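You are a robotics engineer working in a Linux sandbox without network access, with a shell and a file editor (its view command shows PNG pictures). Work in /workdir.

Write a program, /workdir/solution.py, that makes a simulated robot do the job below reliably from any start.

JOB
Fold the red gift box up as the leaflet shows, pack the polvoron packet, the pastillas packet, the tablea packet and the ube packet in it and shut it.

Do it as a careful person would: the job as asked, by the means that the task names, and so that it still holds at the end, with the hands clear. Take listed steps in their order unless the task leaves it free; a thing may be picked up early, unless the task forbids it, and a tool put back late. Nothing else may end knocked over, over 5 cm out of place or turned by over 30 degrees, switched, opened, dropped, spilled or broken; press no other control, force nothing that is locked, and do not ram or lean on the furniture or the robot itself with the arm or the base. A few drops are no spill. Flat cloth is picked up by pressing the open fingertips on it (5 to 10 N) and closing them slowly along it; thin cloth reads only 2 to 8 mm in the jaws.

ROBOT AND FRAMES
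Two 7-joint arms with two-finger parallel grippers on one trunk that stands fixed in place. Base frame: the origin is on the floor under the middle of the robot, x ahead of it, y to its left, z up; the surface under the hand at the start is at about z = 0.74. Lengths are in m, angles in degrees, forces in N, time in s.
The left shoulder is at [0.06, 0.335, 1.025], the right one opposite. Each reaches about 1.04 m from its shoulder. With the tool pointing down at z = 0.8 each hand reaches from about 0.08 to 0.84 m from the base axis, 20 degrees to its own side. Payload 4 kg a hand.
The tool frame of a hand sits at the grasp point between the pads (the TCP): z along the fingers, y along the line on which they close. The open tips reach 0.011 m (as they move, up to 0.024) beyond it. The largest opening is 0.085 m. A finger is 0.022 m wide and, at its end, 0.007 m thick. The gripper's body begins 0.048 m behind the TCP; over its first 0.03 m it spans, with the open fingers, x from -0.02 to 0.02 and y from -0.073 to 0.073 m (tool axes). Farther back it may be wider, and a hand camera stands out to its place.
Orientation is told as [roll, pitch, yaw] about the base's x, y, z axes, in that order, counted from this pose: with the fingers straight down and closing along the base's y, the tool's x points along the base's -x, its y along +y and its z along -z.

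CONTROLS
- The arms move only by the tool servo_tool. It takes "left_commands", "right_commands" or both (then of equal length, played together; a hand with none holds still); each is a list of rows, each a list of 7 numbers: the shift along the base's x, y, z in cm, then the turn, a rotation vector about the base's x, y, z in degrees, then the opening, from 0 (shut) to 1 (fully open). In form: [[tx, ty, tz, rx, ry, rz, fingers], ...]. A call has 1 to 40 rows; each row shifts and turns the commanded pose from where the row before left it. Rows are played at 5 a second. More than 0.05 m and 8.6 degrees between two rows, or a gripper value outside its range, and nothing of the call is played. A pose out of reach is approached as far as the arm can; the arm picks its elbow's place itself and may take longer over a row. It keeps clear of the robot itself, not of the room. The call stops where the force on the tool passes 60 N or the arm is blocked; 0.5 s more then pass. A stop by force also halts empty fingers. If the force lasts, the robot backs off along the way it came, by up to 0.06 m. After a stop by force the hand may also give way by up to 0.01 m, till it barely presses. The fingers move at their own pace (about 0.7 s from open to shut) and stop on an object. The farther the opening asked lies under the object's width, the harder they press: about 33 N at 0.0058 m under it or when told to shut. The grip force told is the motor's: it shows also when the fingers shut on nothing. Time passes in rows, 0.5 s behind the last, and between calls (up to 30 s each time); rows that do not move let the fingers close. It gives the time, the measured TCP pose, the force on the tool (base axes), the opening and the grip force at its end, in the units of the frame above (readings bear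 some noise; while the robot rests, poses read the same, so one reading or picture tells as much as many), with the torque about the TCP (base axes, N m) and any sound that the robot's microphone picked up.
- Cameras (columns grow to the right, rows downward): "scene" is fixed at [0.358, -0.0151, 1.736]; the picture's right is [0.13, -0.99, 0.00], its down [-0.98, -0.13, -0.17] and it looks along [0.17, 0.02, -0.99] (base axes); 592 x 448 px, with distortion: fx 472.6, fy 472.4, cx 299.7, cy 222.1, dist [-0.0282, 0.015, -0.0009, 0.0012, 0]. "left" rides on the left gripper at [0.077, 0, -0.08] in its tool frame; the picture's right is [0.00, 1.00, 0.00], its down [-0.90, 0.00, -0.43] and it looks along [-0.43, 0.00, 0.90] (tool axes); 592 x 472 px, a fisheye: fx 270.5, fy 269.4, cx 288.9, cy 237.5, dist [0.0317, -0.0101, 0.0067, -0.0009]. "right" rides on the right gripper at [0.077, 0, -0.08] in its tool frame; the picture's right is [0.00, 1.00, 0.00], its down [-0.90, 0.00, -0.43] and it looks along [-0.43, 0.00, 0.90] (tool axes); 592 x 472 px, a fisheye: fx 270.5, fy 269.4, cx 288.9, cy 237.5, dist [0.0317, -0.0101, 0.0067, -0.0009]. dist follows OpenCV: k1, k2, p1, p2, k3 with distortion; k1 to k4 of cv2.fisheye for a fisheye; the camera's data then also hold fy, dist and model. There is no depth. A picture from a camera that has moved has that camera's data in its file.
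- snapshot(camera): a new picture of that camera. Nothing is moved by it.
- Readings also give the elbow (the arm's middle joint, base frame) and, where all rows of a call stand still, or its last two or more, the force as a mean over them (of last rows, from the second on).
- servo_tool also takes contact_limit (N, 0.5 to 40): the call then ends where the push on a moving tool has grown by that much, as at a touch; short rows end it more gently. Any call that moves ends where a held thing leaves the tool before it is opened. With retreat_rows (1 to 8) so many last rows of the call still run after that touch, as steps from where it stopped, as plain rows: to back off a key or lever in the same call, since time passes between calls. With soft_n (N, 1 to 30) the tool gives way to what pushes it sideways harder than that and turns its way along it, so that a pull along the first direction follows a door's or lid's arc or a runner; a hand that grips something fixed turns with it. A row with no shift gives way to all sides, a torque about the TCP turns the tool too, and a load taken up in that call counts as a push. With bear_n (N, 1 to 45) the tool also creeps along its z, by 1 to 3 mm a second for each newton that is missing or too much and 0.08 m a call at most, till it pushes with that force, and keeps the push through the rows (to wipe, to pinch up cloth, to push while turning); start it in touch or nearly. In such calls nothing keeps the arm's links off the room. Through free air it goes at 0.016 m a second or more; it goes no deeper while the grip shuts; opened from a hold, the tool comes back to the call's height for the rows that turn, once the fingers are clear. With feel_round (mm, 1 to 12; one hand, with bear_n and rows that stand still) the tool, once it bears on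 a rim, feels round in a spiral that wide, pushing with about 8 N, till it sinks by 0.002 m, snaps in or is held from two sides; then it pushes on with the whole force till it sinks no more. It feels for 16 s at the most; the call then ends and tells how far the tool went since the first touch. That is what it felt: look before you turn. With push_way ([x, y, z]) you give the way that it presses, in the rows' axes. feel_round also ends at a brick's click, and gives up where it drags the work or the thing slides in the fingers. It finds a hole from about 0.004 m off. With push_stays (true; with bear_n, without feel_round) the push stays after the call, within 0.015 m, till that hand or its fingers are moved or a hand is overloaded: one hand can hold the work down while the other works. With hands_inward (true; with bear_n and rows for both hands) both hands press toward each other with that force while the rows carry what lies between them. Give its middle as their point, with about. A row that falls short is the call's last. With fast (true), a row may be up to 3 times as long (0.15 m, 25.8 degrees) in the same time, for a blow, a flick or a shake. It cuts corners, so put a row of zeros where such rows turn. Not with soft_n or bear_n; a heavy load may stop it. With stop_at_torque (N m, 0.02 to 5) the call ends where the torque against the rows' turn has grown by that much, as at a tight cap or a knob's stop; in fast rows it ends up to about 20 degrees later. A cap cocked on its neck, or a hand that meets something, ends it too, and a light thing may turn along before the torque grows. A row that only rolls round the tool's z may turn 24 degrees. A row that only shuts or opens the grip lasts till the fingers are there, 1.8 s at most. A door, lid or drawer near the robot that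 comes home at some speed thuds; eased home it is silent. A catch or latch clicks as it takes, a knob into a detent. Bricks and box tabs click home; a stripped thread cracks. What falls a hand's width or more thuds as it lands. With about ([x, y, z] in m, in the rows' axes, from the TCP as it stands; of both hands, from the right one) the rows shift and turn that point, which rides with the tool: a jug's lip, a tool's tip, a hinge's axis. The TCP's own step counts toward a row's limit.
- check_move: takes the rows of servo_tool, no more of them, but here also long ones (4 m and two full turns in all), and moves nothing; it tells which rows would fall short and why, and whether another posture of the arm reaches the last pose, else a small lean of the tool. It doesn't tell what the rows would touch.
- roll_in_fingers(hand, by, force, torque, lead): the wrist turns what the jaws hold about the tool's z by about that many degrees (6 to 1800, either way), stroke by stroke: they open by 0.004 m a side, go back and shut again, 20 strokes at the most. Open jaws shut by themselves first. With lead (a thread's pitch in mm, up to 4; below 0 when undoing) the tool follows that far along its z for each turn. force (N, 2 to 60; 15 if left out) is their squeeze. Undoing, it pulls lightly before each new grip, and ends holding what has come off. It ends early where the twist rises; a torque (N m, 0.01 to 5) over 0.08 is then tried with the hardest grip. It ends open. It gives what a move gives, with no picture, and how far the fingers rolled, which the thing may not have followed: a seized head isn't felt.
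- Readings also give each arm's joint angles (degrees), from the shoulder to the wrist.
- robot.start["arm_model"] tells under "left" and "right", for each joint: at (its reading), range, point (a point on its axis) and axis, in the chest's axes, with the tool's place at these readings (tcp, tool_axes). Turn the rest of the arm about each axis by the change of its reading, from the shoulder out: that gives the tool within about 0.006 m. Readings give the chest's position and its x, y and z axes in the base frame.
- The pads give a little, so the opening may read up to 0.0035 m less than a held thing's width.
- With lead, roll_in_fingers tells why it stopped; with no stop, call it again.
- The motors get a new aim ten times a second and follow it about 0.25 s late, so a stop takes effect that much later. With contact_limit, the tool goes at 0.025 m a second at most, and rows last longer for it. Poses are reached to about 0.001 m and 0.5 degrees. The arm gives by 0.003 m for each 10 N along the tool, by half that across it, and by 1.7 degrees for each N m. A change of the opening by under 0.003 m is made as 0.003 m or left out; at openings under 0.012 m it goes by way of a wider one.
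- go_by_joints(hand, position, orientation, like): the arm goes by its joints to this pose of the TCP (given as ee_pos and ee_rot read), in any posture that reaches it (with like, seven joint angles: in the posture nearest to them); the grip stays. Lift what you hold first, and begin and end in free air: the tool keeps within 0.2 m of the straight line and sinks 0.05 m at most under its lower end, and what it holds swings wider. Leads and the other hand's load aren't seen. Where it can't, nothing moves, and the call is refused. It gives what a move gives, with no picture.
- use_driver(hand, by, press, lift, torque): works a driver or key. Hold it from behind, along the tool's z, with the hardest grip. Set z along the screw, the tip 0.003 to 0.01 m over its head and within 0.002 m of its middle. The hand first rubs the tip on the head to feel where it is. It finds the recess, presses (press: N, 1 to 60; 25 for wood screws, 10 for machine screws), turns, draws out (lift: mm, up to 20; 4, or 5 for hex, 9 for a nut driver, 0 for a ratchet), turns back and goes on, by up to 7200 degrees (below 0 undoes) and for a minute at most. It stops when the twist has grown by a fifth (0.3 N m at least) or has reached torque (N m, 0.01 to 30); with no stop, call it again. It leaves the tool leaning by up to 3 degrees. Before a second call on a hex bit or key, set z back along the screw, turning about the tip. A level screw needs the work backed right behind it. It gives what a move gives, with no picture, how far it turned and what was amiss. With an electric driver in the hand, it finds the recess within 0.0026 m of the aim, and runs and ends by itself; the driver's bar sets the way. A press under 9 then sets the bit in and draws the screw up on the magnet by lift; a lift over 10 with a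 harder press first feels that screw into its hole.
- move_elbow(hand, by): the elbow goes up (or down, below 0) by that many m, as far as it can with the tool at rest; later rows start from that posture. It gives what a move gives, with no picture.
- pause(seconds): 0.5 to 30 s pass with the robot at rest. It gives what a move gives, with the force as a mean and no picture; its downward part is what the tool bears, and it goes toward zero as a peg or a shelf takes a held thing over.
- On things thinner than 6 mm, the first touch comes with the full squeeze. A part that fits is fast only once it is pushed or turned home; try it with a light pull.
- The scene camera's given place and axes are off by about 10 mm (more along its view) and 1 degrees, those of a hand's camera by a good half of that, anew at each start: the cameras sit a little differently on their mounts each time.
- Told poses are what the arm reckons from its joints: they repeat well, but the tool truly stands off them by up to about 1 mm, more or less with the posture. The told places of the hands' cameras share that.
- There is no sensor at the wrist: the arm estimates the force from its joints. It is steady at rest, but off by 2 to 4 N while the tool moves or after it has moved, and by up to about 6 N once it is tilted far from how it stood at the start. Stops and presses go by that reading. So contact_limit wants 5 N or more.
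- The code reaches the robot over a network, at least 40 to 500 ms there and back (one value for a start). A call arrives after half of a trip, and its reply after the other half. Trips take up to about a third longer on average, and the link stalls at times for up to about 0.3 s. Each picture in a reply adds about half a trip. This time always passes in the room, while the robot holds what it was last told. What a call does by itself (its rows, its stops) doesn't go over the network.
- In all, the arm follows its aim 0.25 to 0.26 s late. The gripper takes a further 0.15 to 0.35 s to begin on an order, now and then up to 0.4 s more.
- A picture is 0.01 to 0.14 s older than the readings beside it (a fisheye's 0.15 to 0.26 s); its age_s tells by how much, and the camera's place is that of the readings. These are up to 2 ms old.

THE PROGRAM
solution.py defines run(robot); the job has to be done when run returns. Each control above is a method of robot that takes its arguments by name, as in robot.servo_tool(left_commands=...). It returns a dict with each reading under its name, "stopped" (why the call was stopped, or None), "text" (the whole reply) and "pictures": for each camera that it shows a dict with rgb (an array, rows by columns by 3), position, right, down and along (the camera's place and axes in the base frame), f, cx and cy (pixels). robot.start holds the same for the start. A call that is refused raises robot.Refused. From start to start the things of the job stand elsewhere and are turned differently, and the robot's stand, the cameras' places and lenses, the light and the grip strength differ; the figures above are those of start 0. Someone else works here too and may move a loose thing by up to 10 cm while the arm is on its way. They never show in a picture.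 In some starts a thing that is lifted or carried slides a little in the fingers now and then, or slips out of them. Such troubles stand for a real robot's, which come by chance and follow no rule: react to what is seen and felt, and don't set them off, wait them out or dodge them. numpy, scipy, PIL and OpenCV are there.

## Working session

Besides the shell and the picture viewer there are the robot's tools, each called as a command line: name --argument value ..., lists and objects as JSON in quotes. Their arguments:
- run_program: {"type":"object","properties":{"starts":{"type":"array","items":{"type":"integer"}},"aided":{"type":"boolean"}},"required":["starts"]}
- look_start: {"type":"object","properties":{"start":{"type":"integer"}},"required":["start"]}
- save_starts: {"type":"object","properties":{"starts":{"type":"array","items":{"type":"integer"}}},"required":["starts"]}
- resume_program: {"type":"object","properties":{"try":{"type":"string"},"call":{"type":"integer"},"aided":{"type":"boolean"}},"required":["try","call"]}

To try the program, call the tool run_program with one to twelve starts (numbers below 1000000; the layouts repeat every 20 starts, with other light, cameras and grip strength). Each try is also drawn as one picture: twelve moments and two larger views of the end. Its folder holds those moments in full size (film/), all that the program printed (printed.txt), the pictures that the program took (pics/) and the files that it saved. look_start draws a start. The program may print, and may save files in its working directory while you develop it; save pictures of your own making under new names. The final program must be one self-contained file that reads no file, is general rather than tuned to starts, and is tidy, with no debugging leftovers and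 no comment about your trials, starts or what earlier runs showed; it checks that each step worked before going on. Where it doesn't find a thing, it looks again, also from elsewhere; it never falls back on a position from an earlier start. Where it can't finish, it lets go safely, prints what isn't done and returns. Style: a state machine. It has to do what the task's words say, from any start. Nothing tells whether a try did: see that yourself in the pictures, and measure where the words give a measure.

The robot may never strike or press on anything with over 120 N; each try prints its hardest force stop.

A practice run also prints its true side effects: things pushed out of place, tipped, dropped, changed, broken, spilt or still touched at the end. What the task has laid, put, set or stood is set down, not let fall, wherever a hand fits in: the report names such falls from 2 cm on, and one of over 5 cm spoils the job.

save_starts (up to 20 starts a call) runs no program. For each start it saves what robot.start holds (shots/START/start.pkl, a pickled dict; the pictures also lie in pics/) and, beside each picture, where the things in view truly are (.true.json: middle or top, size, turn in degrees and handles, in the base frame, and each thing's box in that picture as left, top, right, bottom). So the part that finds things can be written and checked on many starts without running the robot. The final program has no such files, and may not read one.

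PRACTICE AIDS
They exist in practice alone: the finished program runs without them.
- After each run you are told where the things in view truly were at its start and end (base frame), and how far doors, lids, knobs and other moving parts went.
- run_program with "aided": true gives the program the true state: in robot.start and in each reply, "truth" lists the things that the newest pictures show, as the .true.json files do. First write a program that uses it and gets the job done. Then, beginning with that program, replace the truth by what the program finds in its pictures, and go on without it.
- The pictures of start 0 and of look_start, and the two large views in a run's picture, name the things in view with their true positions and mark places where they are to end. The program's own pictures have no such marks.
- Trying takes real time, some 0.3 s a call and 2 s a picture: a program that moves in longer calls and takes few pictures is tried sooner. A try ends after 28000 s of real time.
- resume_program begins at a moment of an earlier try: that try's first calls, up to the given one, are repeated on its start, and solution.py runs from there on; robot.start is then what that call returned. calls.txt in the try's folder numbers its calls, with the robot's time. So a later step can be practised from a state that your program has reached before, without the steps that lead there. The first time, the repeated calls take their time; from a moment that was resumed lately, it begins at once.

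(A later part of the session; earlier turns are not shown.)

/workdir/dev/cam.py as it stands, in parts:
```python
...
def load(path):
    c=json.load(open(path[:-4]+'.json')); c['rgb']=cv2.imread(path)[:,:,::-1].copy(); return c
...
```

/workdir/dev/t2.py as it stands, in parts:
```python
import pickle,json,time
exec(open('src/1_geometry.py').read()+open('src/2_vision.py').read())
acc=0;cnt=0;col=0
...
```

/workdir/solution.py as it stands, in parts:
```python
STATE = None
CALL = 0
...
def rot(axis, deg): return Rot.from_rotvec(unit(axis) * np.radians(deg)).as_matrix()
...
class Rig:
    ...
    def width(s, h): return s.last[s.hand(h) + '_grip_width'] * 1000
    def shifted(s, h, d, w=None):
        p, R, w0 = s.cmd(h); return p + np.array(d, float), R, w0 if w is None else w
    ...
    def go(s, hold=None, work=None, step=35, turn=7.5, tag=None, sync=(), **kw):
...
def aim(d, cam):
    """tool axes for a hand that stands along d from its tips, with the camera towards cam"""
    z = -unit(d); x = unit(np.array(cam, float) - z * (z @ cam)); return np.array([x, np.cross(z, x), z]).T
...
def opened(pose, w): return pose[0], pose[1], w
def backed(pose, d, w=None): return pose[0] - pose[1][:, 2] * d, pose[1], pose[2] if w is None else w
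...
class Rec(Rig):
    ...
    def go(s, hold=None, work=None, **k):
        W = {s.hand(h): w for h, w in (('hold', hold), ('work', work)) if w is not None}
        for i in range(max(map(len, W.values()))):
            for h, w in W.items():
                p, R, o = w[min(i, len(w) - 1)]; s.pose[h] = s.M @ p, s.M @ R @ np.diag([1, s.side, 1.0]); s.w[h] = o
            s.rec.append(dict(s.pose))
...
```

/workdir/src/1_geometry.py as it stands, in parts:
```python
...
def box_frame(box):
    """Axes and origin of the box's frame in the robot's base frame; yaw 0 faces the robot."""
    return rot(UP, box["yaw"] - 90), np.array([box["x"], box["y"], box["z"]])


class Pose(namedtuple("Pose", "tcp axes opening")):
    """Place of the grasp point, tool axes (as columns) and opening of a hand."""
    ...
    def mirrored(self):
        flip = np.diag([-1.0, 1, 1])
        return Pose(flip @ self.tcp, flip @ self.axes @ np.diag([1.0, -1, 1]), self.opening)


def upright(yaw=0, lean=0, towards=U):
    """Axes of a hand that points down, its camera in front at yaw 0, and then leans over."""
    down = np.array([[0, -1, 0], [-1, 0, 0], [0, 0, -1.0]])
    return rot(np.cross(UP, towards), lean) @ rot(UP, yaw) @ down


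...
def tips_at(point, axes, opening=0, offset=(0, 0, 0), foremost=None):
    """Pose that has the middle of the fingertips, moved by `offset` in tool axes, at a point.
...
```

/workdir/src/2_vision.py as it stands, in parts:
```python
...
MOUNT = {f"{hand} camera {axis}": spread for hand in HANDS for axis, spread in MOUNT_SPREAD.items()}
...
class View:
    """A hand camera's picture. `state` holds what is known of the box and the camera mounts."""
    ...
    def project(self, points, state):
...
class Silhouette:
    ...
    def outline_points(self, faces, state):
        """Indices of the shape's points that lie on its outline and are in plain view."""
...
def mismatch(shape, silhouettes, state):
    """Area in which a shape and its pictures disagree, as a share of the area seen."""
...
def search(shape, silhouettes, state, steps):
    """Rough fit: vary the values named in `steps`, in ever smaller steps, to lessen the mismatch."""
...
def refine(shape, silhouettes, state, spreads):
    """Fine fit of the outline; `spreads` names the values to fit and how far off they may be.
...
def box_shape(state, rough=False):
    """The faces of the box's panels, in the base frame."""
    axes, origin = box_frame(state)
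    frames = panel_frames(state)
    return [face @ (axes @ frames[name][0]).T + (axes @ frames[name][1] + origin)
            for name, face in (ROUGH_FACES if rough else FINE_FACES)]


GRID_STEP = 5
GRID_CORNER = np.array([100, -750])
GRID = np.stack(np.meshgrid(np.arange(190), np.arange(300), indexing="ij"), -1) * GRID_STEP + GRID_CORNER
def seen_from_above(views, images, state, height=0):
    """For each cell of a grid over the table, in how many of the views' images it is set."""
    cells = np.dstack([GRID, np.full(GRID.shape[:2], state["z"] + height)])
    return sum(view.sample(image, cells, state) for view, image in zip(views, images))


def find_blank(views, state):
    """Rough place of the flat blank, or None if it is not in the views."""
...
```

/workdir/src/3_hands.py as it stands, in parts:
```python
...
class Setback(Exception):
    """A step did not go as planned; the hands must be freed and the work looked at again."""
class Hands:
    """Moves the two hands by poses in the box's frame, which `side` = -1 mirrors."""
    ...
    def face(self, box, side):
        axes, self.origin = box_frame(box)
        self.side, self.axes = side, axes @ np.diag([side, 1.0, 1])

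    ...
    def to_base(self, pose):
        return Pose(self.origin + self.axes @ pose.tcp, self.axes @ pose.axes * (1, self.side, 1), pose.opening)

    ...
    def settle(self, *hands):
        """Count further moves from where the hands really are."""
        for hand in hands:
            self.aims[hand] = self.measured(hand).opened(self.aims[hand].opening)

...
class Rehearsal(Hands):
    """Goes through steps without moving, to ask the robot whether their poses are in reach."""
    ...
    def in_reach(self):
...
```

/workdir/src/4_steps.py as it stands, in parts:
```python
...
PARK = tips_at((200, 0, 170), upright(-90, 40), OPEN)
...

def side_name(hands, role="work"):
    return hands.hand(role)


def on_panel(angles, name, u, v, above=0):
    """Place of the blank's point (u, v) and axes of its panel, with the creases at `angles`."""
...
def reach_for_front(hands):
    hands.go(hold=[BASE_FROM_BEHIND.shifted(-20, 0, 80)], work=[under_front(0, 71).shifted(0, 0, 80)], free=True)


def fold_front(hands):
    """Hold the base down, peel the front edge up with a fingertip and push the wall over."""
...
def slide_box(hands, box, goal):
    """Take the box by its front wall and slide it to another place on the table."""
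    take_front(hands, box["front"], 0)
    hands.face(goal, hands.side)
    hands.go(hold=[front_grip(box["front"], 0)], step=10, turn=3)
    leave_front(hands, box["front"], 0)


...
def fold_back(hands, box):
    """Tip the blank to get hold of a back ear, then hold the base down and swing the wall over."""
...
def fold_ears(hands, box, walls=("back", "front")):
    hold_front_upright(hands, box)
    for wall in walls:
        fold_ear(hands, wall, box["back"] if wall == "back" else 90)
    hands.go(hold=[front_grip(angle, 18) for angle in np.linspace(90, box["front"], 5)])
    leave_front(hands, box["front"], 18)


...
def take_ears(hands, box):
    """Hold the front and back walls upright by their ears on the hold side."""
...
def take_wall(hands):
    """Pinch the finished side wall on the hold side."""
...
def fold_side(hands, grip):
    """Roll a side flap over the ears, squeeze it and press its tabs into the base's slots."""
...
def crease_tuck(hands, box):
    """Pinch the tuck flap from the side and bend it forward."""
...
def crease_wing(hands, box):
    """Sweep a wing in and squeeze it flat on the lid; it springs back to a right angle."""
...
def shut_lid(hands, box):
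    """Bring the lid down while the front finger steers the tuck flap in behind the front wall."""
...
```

```bash
cd /workdir/src; python3 - <<'P'
s=open('4_steps.py').read()
s=s.replace('''def side_name(hands, role="work"):
    return hands.hand(role)


''','')
open('4_steps.py','w').write(s)
s=open('2_vision.py').read()
s=s.replace('''GRID_STEP = 5
''','''def fit_box(views, state, creases):
    """The box's place and the angles of these creases, and how badly that suits the views."""
    silhouettes = [view.box for view in views]
    place = {"x": 16, "y": 16, "yaw": 6}
    state = search(box_shape, silhouettes, state, place)
    for name in creases:
        trials = [{**state, name: angle} for angle in (state[name], *range(-15, 95, 15))]
        state = min(trials, key=lambda trial: mismatch(box_shape, silhouettes, trial) + 0.002 * (trial[name] != state[name]))
    state = search(box_shape, silhouettes, state, {**place, **dict.fromkeys(creases, 12)})
    state = refine(box_shape, silhouettes, state, {**place, **dict.fromkeys(creases, 6)})[0]
    return state, mismatch(box_shape, silhouettes, state)


GRID_STEP = 5
''')
s+='''def map_clearance(views, state):
    """For each cell of the grid, how far it is from whatever stands round the flat blank."""
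    free = seen_from_above(views, [view.table | view.box.inside for view in views], state) > 0.7
    free = ~ndimage.binary_opening(~free, iterations=1, border_value=1)
    return GRID_STEP * (ndimage.distance_transform_edt(free) - ndimage.distance_transform_edt(~free))


def free_place(clearance, box, wish):
    """The place nearest to the one wished for to which the box can slide without touching anything."""
    axes, origin = box_frame(box)
    outline = (np.vstack(box_shape(box))[::5] - origin) @ axes
    steps = np.arange(-160, 161, 10)
    shifts = np.stack(np.meshgrid(steps, steps), -1).reshape(-1, 1, 2)
    room = []
    for share in np.linspace(0, 1, 9):
        turned = outline @ rot(UP, box["yaw"] + share * (wish["yaw"] - box["yaw"]) - 90).T
        cells = ((origin + turned)[:, :2] + share * shifts - GRID_CORNER) / GRID_STEP
        room.append(ndimage.map_coordinates(clearance, cells.transpose(2, 0, 1), order=1, mode="nearest"))
    intrusion = np.max(np.minimum(room[0], 14) - np.array(room), axis=(0, 2)).clip(0)
    places = origin[:2] + shifts[:, 0]
    x, y = places[np.argmin(np.linalg.norm(places - (wish["x"], wish["y"]), axis=1) + 12 * intrusion)]
    return {**box, "x": x, "y": y, "yaw": wish["yaw"]}


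'''
open('2_vision.py','w').write(s)
P
cat > 6_job.py <<'P'
# ------------------------------------------------------------------------- state machine

ARM_POSTURE = [-15, 30, -50, 85, 20, 70, 55]
SURVEY = [PARK,
          tips_at((170, 60, 180), upright(-35), OPEN),
          tips_at((170, 40, 210), upright(-90), OPEN),
          tips_at((170, -10, 170), upright(-170, 15), OPEN)]
OTHER_LOOKOUTS = [tips_at((230, 40, 260), upright(-90, 25), OPEN), tips_at((190, -60, 240), upright(-60, 20), OPEN)]
MAX_TRIES = 4


class Stuck(Exception):
    """The job cannot be finished."""


def square(box):
    """A frame at the box's place that faces the robot however the box is turned."""
    return {**box, "yaw": 0}


class Job:
    """Each state judges the last look, does one thing if it must, and names the next state."""

    def __init__(self, robot):
        self.robot = robot
        self.hands = Hands(robot)
        self.box = {**dict.fromkeys([*PANELS, *MOUNT], 0), "x": 450, "y": 0, "z": TABLE_HEIGHT, "yaw": 0}
        self.clearance = None
        self.tries = Counter()
        self.latched = []
        self.state = "survey"

    def run(self):
        while self.state != "done":
            try:
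                self.state = getattr(self, self.state)()
            except Setback as setback:
                print(f"{self.state}: {setback}")
                self.recover()

    def attempt(self, what):
        self.tries[what] += 1
        if self.tries[what] > MAX_TRIES:
            raise Stuck(f"could not {what}")

    # ---- looking

    def view(self, hand):
        return View(hand, self.robot.snapshot(camera=hand)["pictures"][hand])

    def views_from(self, pose):
        """Take both hands to a lookout, one on each side of the box, and look with both."""
        self.hands.face(square(self.box), 1)
        try:
            self.hands.go(hold=[pose.mirrored()] * 3, work=[pose] * 3, free=True)
        except Setback:
            self.robot.pause(seconds=0.5)
        return [self.view(hand) for hand in HANDS]

    def loose_creases(self):
        creases = ["lid", "tuck", "left wing", "right wing"]
        if not self.latched:
            creases = ["front", "back"] + creases
        for side in HANDS:
            if side not in self.latched:
                creases += [f"{side} {part}" for part in ("wall", "lining", "front ear", "back ear")]
        return creases

    def look(self, **expected):
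        """Measure the box's place and creases, from other lookouts too if the fit is poor."""
        guess, views = {**self.box, **expected}, []
        for lookout in (PARK, *OTHER_LOOKOUTS):
            views += self.views_from(lookout)
            fit, wrong = fit_box(views, guess, self.loose_creases())
            if wrong < 0.12:
                self.box = fit
                return
        raise Stuck("the box is not to be made out")

    def recover(self):
        self.let_go()
        self.look()

    def let_go(self):
        """Loosen both hands and draw them back."""
        hands = self.hands
        hands.settle(*HANDS)
        for role in ("work", "hold"):
            loose = hands.aim(role).opened(min(OPEN, hands.width(role) + 25))
            try:
                hands.go(**{role: [loose] * 4 + [loose.backed(30).shifted(0, 0, 10), loose.backed(70).shifted(0, 0, 50)]},
                         step=12, free=True)
            except Setback:
                hands.settle(*HANDS)

    # ---- making room to reach

    def reaches(self, steps, box, side):
        for step in steps:
            rehearsal = Rehearsal(self.hands)
            rehearsal.face(box, side)
            step(rehearsal, box)
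            if not rehearsal.in_reach():
                return False
        return True

    def arrange(self, steps, wishes):
        """Find a place (x, y, yaw) and a side from which the steps are in reach; slide the box there."""
        options = [(free_place(self.clearance, self.box, {"x": x, "y": y, "yaw": yaw}), side)
                   for x, y, yaw, side in wishes]
        goal, side = next((option for option in options if self.reaches(steps, *option)), options[0])
        near = np.hypot(goal["x"] - self.box["x"], goal["y"] - self.box["y"]) < 25 and abs(goal["yaw"] - self.box["yaw"]) < 4
        if not (near and self.reaches(steps, self.box, side)):
            self.slide(goal)
        self.hands.face(self.box, side)

    def slide(self, goal):
        def step(hands, box):
            slide_box(hands, box, goal)

        step(self.hands_for([step]), self.box)
        self.box = goal
        self.look()

    def hands_for(self, steps):
        """The hands, in the roles in which they reach these steps where the box is."""
        sides = (1, -1) if self.box["y"] < 0 else (-1, 1)
        self.hands.face(self.box, next((side for side in sides if self.reaches(steps, self.box, side)), sides[0]))
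        return self.hands

    # ---- states

    def survey(self):
        """Find the flat blank, and from several views of it how the cameras really sit."""
        self.attempt("find the flat box")
        hands = self.hands
        if self.tries["find the flat box"] == 1:
            hands.face(self.box, 1)
            for role, pose in (("hold", OTHER_LOOKOUTS[0].mirrored()), ("work", OTHER_LOOKOUTS[0])):
                hand, pose = hands.hand(role), hands.to_base(pose)
                angles = Rotation.from_matrix(pose.axes @ TOOL_AT_ZERO).as_euler("xyz", degrees=True)
                hands.reading = self.robot.go_by_joints(hand=hand, position=list(map(float, pose.tcp / 1000)),
                                                        orientation=list(map(float, angles)), like=ARM_POSTURE)
                hands.settle(hand)
        found = find_blank(self.views_from(OTHER_LOOKOUTS[1 - self.tries["find the flat box"] % 2]), self.box)
        if found is None:
            return "survey"
        self.box = found
        views = [view for pose in SURVEY[::-1] for view in self.views_from(pose)]
        silhouettes = [view.box for view in views]
        fit = search(box_shape, silhouettes, found, {"x": 16, "y": 16, "yaw": 6})
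        for _ in range(2):
            fit = refine(box_shape, silhouettes, fit, {"x": 30, "y": 30, "z": 0.5, "yaw": 10, **MOUNT})[0]
        if max(mismatch(box_shape, [silhouette], fit) for silhouette in silhouettes) > 0.08:
            return "survey"
        self.box, self.clearance = fit, map_clearance(views, fit)
        return "front"

    def front(self):
        if self.box["front"] > 52:
            return "back"
        self.attempt("fold the front wall")
        hands = self.hands_for([lambda hands, box: (reach_for_front(hands), fold_front(hands))])
        reach_for_front(hands)
        seen = fit_box([self.view(hand) for hand in HANDS], self.box, [])[0]
        if np.hypot(seen["x"] - self.box["x"], seen["y"] - self.box["y"]) > 5 or abs(seen["yaw"] - self.box["yaw"]) > 2:
            self.box = seen
            raise Setback("the box has been moved")
        fold_front(hands)
        self.look(front=66)
        return "front"

    def back(self):
        if self.box["back"] > 55:
            return "ears"
        self.attempt("fold the back wall")
        first = 1 if self.box["y"] < 0 else -1
        self.arrange([fold_back], [(450, y * side, yaw * side, side) for side in (first, -first)
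                                   for y, yaw in ((-30, 0), (-90, 0), (-30, -10), (-30, 12))])
        fold_back(self.hands, self.box)
        self.look(back=77, lid=-19)
        return "back"

    def ears(self):
        out = {side: [wall for wall in ("back", "front") if self.box[f"{side} {wall} ear"] < 60] for side in HANDS}
        sides = sorted((side for side in HANDS if out[side]), key=lambda side: SIDE_SIGN[side] * self.box["y"])
        if not sides:
            return "sides"
        side = sides[0]
        self.attempt(f"fold the {side} ears")
        self.arrange([fold_ears], [(x, 0, 0, SIDE_SIGN[side]) for x in (490, 515, 540)])
        fold_ears(self.hands, self.box, out[side])
        self.look(**{f"{side} {wall} ear": 82 for wall in out[side]})
        return "ears"

    def sides(self):
        sides = sorted((side for side in HANDS if side not in self.latched), key=lambda side: SIDE_SIGN[side] * self.box["y"])
        if not sides:
            return "pack"
        side = sides[0]
        self.attempt(f"lock the {side} side")

        def step(hands, box):
            fold_side(hands, take_wall(hands) if self.latched else take_ears(hands, box))

        self.arrange([step], [(x, 0, 0, SIDE_SIGN[side]) for x in (490, 515, 540)])
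        step(self.hands, self.box)
        locked = {"front": 90, "back": 90, **{f"{side} {part}": 90 for part in ("wall", "rim", "lining", "front ear", "back ear")}}
        self.look(**locked)
        if self.box[f"{side} wall"] > 80:
            self.box.update(locked)
            self.latched.append(side)
        return "sides"

    def pack(self):
        return "flaps"

    def flaps(self):
        sides = [side for side in HANDS[::-1] if self.box[f"{side} wing"] < 72]
        tuck = self.box["tuck"] < 40
        if not sides and not tuck:
            return "shut"
        side = sides[0] if sides else "right"
        self.attempt(f"crease the flaps from the {side}")

        def step(hands, box):
            grip = take_wall(hands)
            if tuck:
                crease_tuck(hands, box)
            if sides:
                crease_wing(hands, box)
            let_go(hands, grip)

        self.arrange([step], [(x, 0, 0, SIDE_SIGN[side]) for x in (475, 455, 495)])
        step(self.hands, self.box)
        self.look(**{"tuck": 59, f"{side} wing": 90})
        return "flaps"

    def shut(self):
        if self.box["lid"] > 85:
            return "done"
        self.attempt("shut the lid")
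        self.arrange([shut_lid], [(475, 0, 0, 1), (440, 0, 0, 1), (440, 0, 0, -1)])
        shut_lid(self.hands, self.box)
        self.look(lid=91, tuck=89)
        return "shut"


def run(robot):
    job = Job(robot)
    try:
        job.run()
    except (Stuck, robot.Refused) as trouble:
        job.let_go()
        print(f"Not finished: {trouble}; stopped at the step '{job.state}'.")
    else:
        print("The box is folded, packed and shut.")
P
cat > ../dev/wrap.py <<'P'

# ======================= development only
import pickle, sys, traceback, time
_log = open('log.txt', 'w')
def L(*a): print(*a, file=_log, flush=True)
def _short(n): return {'front': 'F', 'back': 'B', 'lid': 'Lid', 'tuck': 'T'}.get(n) or n[0].upper() + {'wall': 'W', 'rim': 'R', 'lining': 'I', 'wing': 'Wg', 'front ear': 'FE', 'back ear': 'BE'}[n.split(' ', 1)[1]]
def _name(t):
    n = t['name'][13:]
    for a, b in (('front wall', 'front'), ('back wall', 'back'), ('tuck flap', 'tuck'), ('outer wall', 'wall'), ('wall top', 'rim'), ('inner wall', 'lining'), ('lid wing', 'wing')): n = n.replace(a, b)
    return n
class Spy:
    def __init__(s, robot): s.r = robot; s.n = CALL; s.start = robot.start; s.Refused = robot.Refused; s.T = {}; s.ang = {}; s.job = None; s.pics = []; s.saved = {}
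    def __getattr__(s, k):
        f = getattr(s.r, k)
        def call(**kw):
            try: r = f(**kw)
            except s.Refused as e: s.n += 1; L(s.n, 'REFUSED', k, e); raise
            s.n += 1
            for t in r.get('truth') or []: s.T[t['name']] = t
            fr = [f for f in traceback.extract_stack()[:-1] if f.name not in ('go', 'run', '<genexpr>', '<lambda>', '<listcomp>', 'call', 'step')][-1]
            if k == 'check_move': L(s.n, 'check', r['text'][:110])
            elif k == 'snapshot':
                p = r['pictures'][kw['camera']]; s.pics.append((s.n, kw['camera'], {**p, 'rgb': cv2.imencode('.png', p['rgb'])[1]}, dict(s.T)))
            else:
                note = ' // '.join(l for l in r['text'].split('\n') if not l.startswith(('time_s', 'left_', 'right_', 'chest', 'left joints allow', 'right joints allow')))
                H = s.job.hands; info = ''
                for h in HANDS:
                    if h + '_commands' in kw:
                        info += ' %s(%.0f %.0f %.0f) F(%.0f %.0f %.0f) w%.0f' % (h[0].upper(), *((np.array(r[h + '_ee_pos']) * 1000 - H.origin) @ H.axes), *(np.array(r[h + '_wrist_force']) @ H.axes), r[h + '_grip_width'] * 1000)
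                ch = []
                for t in r.get('truth') or []:
                    if 'now' in t and t['name'].startswith('red'):
                        n = _short(_name(t))
                        if abs(t['now'] - s.ang.get(n, 0)) > 1.9: ch.append('%s %.0f' % (n, t['now'])); s.ang[n] = t['now']
                    if t['name'] == 'red gift box':
                        d = (np.array(t['centre']) * 1000 - H.origin) @ H.axes
                        dy = (t['yaw'] - np.degrees(np.arctan2(H.axes[1, 1], H.axes[0, 1])) + 180) % 180 - 90; dy = (dy + 180) % 180 - 90
                        info += ' box(%.0f %.0f %.0f)%s' % (d[0], d[1], (t['yaw'] + 90 - np.degrees(np.arctan2(H.axes[1, 1], H.axes[0, 1])) + 90) % 180 - 90, ' tilt%s' % t['tilt'] if t['tilt'] else '')
                L(s.n, '%s:%d' % (fr.name, fr.lineno), info, ' '.join(sorted(ch)), note[:200])
            return r
        return call
def _report(job, tag):
    s = job.robot; b = job.box; t = s.T.get('red gift box'); o = ''
    if t: o = 'err(%.1f %.1f %.1f)' % (b['x'] - t['centre'][0] * 1000, b['y'] - t['centre'][1] * 1000, (b['yaw'] - 90 - t['yaw'] + 90) % 180 - 90)
    A = {_name(t): t['now'] for t in s.T.values() if 'now' in t and t['name'].startswith('red')}
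    L('==', s.n, tag, '(%.0f %.0f %.1f)' % (b['x'], b['y'], b['yaw']), o, ' '.join('%s %.0f%s' % (_short(n), b[n], '/%.0f' % A[n] if n in A else '') for n in PANELS if n != 'base' and (abs(b[n]) > 4 or abs(A.get(n, 0)) > 4) and not (b[n] == 90 and abs(A.get(n, 90) - 90) < 6)))
_fit_box = fit_box
def fit_box(*a):
    r = _fit_box(*a); L('fit wrong %.3f' % r[1]); return r
def _wrap_state(name):
    f = getattr(Job, name)
    def g(job):
        s = job.robot; keep = {k: v for k, v in job.__dict__.items() if k not in ('robot', 'hands')}
        s.saved[s.n] = pickle.dumps((keep, {k: {h: tuple(p) for h, p in v.items()} if k == 'aims' else v for k, v in job.hands.__dict__.items() if k not in ('robot', 'reading')}))
        _report(job, name)
        if name == STOP: raise Stuck('dev stop')
        try: return f(job)
        except Setback as e: L('== SETBACK', e); raise
    setattr(Job, name, g)
for _n in ('survey', 'front', 'back', 'ears', 'sides', 'pack', 'flaps', 'shut'): _wrap_state(_n)
_init = Job.__init__
def _new_init(job, robot):
    _init(job, robot); robot.job = job
    if STATE:
        import zlib, base64
        a, b = pickle.loads(zlib.decompress(base64.b64decode(STATE))); job.__dict__.update(a); b['aims'] = {h: Pose(*p) for h, p in b['aims'].items()}; job.hands.__dict__.update(b)
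Job.__init__ = _new_init
_run = run
def run(robot):
    s = Spy(robot)
    try: _run(s)
    finally:
        _report(s.job, 'end'); L('mount', np.round([s.job.box[k] for k in MOUNT], 2), 'z %.1f' % s.job.box['z'])
        pickle.dump(s.saved, open('state.pkl', 'wb')); pickle.dump(s.pics, open('pics.pkl', 'wb'))
P
cat > ../dev/mk.py <<'P'
import sys, glob, pickle, zlib, base64, py_compile, os
os.chdir('/workdir')
src = ''.join(open(f).read() for f in sorted(glob.glob('src/[1-9]_*.py')))
a = [x for x in sys.argv[1:] if '=' not in x]; o = dict(x.split('=') for x in sys.argv[1:] if '=' in x)
if a[:1] != ['final']:
    st, n = None, 0
    if a:
        n = int(a[1]); st = base64.b64encode(zlib.compress(pickle.load(open(glob.glob('runs/%s_*/state.pkl' % a[0])[0], 'rb'))[n]))
    src += '\nSTATE = %r\nCALL = %d\nSTOP = %r\n' % (st, n, o.get('stop')) + open('dev/wrap.py').read()
    if 'extra' in o: src += open(o['extra']).read()
open('solution.py', 'w').write(src); py_compile.compile('solution.py', doraise=True)
P
cd ..; python3 dev/mk.py; python3 - <<'P'
exec(open('/workdir/solution.py').read().split('STATE =')[0])
class Fake:
    start={'left_ee_pos':[.476,.22,.92],'right_ee_pos':[.476,-.22,.92],'left_ee_rot':[0,0,0],'right_ee_rot':[0,0,0],'left_grip_width':.085,'right_grip_width':.085,'left_wrist_force':[0,0,0],'right_wrist_force':[0,0,0]}
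    def check_move(s,**k):
        print({h[:1]:(len(r),round(np.linalg.norm(np.array(r)[:,:3],axis=1).sum()),round(np.linalg.norm(np.array(r)[:,3:6],axis=1).sum())) for h,r in k.items()}); return {'text':''}
j=Job(Fake()); j.box.update(x=476,front=66,back=77,lid=-19)
j.hands.face(j.box,1); j.hands.aims={'left':j.hands.to_base(PARK.mirrored()),'right':j.hands.to_base(PARK)}
for st in (lambda h,b:(reach_for_front(h),fold_front(h)),fold_back,fold_ears,lambda h,b:fold_side(h,take_ears(h,b)),lambda h,b:fold_side(h,take_wall(h)),lambda h,b:(take_wall(h),crease_tuck(h,b),crease_wing(h,b)),shut_lid):
    j.reaches([st],j.box,1)
P
```

```text
{'l': (29, 41, 91), 'r': (29, 64, 150)}
{'l': (40, 67, 165), 'r': (40, 44, 319)}
{'l': (39, 41, 80), 'r': (39, 101, 178)}
{'l': (37, 32, 130), 'r': (37, 102, 191)}
{'l': (33, 32, 122), 'r': (33, 55, 132)}
{'l': (39, 20, 100), 'r': (39, 89, 300)}
{'l': (32, 22, 48), 'r': (32, 64, 97)}
```

run_program --starts '[1]' --aided true

```text
start 1: the program ran to its end; ended at 83 s after 64 calls; force stops 0; side effects: none; picture: runs/038_start1/film.png
truly, at the start (base frame, m): red gift box middle [0.476, 0.006, 0.741], turned -93.0 degrees; polvoron packet middle [0.434, 0.3, 0.751], turned -98.0 degrees; red gift box inside top [0.48, 0.006, 0.743], turned -93.0 degrees; pastillas packet middle [0.599, 0.321, 0.75], turned -95.0 degrees; tablea packet middle [0.449, -0.297, 0.752], turned -86.0 degrees; ube packet middle [0.56, -0.273, 0.749], turned -115.0 degrees; red gift box left inner wall middle [0.486, 0.2, 0.741], turned to 0.0 degrees (shut 90.0, open 0.0); red gift box left wall top middle [0.484, 0.166, 0.741], turned to 0.0 degrees (shut 90.0, open 0.0); red gift box left outer wall middle [0.482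, 0.131, 0.741], turned to -0.0 degrees (shut 90.0, open 0.0); red gift box left back ear middle [0.571, 0.118, 0.741], turned to 0.0 degrees (shut 90.0, open 0.0); red gift box left front ear middle [0.393, 0.127, 0.741], turned to -0.0 degrees (shut 90.0, open 0.0); red gift box right inner wall middle [0.467, -0.188, 0.741], turned to 0.0 degrees (shut 90.0, open 0.0); red gift box right wall top middle [0.468, -0.153, 0.741], turned to 0.0 degrees (shut 90.0, open 0.0); red gift box right outer wall middle [0.47, -0.119, 0.741], turned to -0.0 degrees (shut 90.0, open 0.0); red gift box right back ear middle [0.559, -0.114, 0.741], turned to 0.0 degrees (shut 90.0, open 0.0); red gift box left lid wing middle [0.661, 0.102, 0.741], turned to 0.0 degrees (shut 90.0, open 0.0)
truly, at the end (base frame, m): red gift box middle [0.476, 0.006, 0.741], turned -93.0 degrees; polvoron packet middle [0.434, 0.3, 0.751], turned -98.0 degrees; red gift box inside top [0.48, 0.006, 0.743], turned -93.0 degrees; pastillas packet middle [0.599, 0.321, 0.75], turned -95.0 degrees; tablea packet middle [0.449, -0.297, 0.752], turned -86.0 degrees; ube packet middle [0.56, -0.273, 0.749], turned -115.0 degrees; red gift box left inner wall middle [0.486, 0.2, 0.741], turned to 0.0 degrees (shut 90.0, open 0.0); red gift box right inner wall middle [0.467, -0.188, 0.741], turned to 0.0 degrees (shut 90.0, open 0.0); red gift box left wall top middle [0.484, 0.166, 0.741], turned to 0.0 degrees (shut 90.0, open 0.0); red gift box right wall top middle [0.468, -0.153, 0.741], turned to 0.0 degrees (shut 90.0, open 0.0); red gift box left outer wall middle [0.482, 0.131, 0.741], turned to -0.0 degrees (shut 90.0, open 0.0); red gift box right outer wall middle [0.47, -0.119, 0.741],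 turned to -0.0 degrees (shut 90.0, open 0.0); red gift box left front ear middle [0.393, 0.127, 0.741], turned to -0.0 degrees (shut 90.0, open 0.0); red gift box right back ear middle [0.559, -0.114, 0.741], turned to 0.0 degrees (shut 90.0, open 0.0); red gift box left back ear middle [0.571, 0.118, 0.741], turned to 0.0 degrees (shut 90.0, open 0.0); red gift box right front ear middle [0.381, -0.105, 0.741], turned to -0.0 degrees (shut 90.0, open 0.0)
truly, parts that move: red gift box left inner wall turns from 90 (shut) to 0 (open) degrees: 0 at the start, 0 to 0 on the way, 0 at the end; red gift box left wall top turns from 90 (shut) to 0 (open) degrees: 0 at the start, 0 to 0 on the way, 0 at the end; red gift box left outer wall turns from 90 (shut) to 0 (open) degrees: -0 at the start, -0 to -0 on the way, -0 at the end; red gift box left back ear turns from 90 (shut) to 0 (open) degrees: 0 at the start, 0 to 0 on the way, 0 at the end; red gift box left front ear turns from 90 (shut) to 0 (open) degrees: -0 at the start, -0 to -0 on the way, -0 at the end; red gift box right inner wall turns from 90 (shut) to 0 (open) degrees: 0 at the start, 0 to 0 on the way, 0 at the end; red gift box right wall top turns from 90 (shut) to 0 (open) degrees: 0 at the start, 0 to 0 on the way, 0 at the end; red gift box right outer wall turns from 90 (shut) to 0 (open) degrees: -0 at the start, -0 to -0 on the way, -0 at the end
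Not finished: could not find the flat box; stopped at the step 'survey'.
```

```bash
cd /workdir; d=$(ls -d runs/* | tail -1); grep -E '^==|^fit|^mount|check|REFUSED' $d/log.txt | cut -c1-200
```

```text
== 0 survey (450 0 0.0)  
== 17 survey (473 4 -4.0) err(-3.3 -2.1 -1.0) 
== 32 survey (474 4 -4.0) err(-2.0 -2.0 -1.0) 
== 47 survey (473 4 -4.0) err(-3.3 -2.1 -1.0) 
== 62 survey (474 4 -4.0) err(-2.0 -2.0 -1.0) 
== 64 end (474 4 -4.0) err(-2.0 -2.0 -1.0) 
mount [0 0 0 0 0 0 0 0 0 0 0 0] z 740.0
```

```bash
cd /workdir; cat > dev/off.py <<'P'
import pickle,glob,sys,time
exec(''.join(open(f).read() for f in sorted(glob.glob('/workdir/src/[1-9]_*.py'))))
np.set_printoptions(suppress=True,precision=2,linewidth=200)
def rundir(r): return sorted(glob.glob('/workdir/runs/%s_*'%r))[0]
def pics(r): return {n:(h,{**p,'rgb':cv2.imdecode(p['rgb'],1)},T) for n,h,p,T in pickle.load(open(rundir(r)+'/pics.pkl','rb'))}
def state(r,n):
    S=pickle.load(open(rundir(r)+'/state.pkl','rb')); return pickle.loads(S[n])[0]
def overlay(v,st,shape=box_shape,sil=None):
    sil=sil or v.box
    im=np.ascontiguousarray(v.picture['rgb'][:,:,::-1]).copy()
    for c in cv2.findContours(sil.inside.astype(np.uint8),cv2.RETR_LIST,cv2.CHAIN_APPROX_NONE)[0]: im[c[:,0,1],c[:,0,0]]=(255,255,0)
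    f=shape(st); px=v.project(np.vstack(f),st)[sil.outline_points(f,st)]
    for p in np.round(px).astype(int): cv2.circle(im,tuple(p),1,(255,0,0),-1)
    return im
def montage(ims,cols=4,sc=.8):
    ims=[cv2.resize(i,None,fx=sc,fy=sc,interpolation=cv2.INTER_AREA if sc<1 else cv2.INTER_CUBIC) for i in ims]; cols=min(cols,len(ims))
    while len(ims)%cols: ims.append(np.zeros_like(ims[0]))
    cv2.imwrite('/workdir/dev/a.png',np.vstack([np.hstack(ims[i:i+cols]) for i in range(0,len(ims),cols)]))
P
cat > dev/t3.py <<'P'
exec(open('/workdir/dev/off.py').read())
P=pics('038'); print(list(P)[:12])
V_=[View(*P[n][:2]) for n in list(P)[2:10]]; st=state('038',17)['box']; S=[v.box for v in V_]
for _ in range(3):
    st,res=refine(box_shape,S,st,{"x": 30, "y": 30, "z": 0.5, "yaw": 10, **MOUNT}); print(res,np.array([st[k] for k in ('x','y','z','yaw',*MOUNT)]),np.array([mismatch(box_shape,[s],st) for s in S]))
montage([overlay(v,st) for v in V_])
P
python3 dev/t3.py
```

```text
[4, 5, 7, 8, 10, 11, 13, 14, 16, 17, 19, 20]
0.43191525 [476.46   5.26 739.64  -3.05   1.49   1.47  -0.85   0.01  -0.27  -0.21   5.23  -0.95  -7.15   0.24   0.27   0.06] [0.01 0.02 0.24 0.01 0.01 0.01 0.01 0.01]
0.4321742 [476.47   5.24 739.44  -3.05   1.55   1.35  -0.66   0.    -0.28  -0.22   5.32  -1.08  -7.01   0.23   0.26   0.05] [0.01 0.01 0.24 0.01 0.01 0.01 0.01 0.01]
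0.4303218 [476.47   5.24 739.3   -3.05   1.52   1.23  -0.56  -0.01  -0.27  -0.22   5.34  -1.19  -6.9    0.22   0.26   0.06] [0.01 0.01 0.24 0.01 0.01 0.01 0.01 0.01]
```

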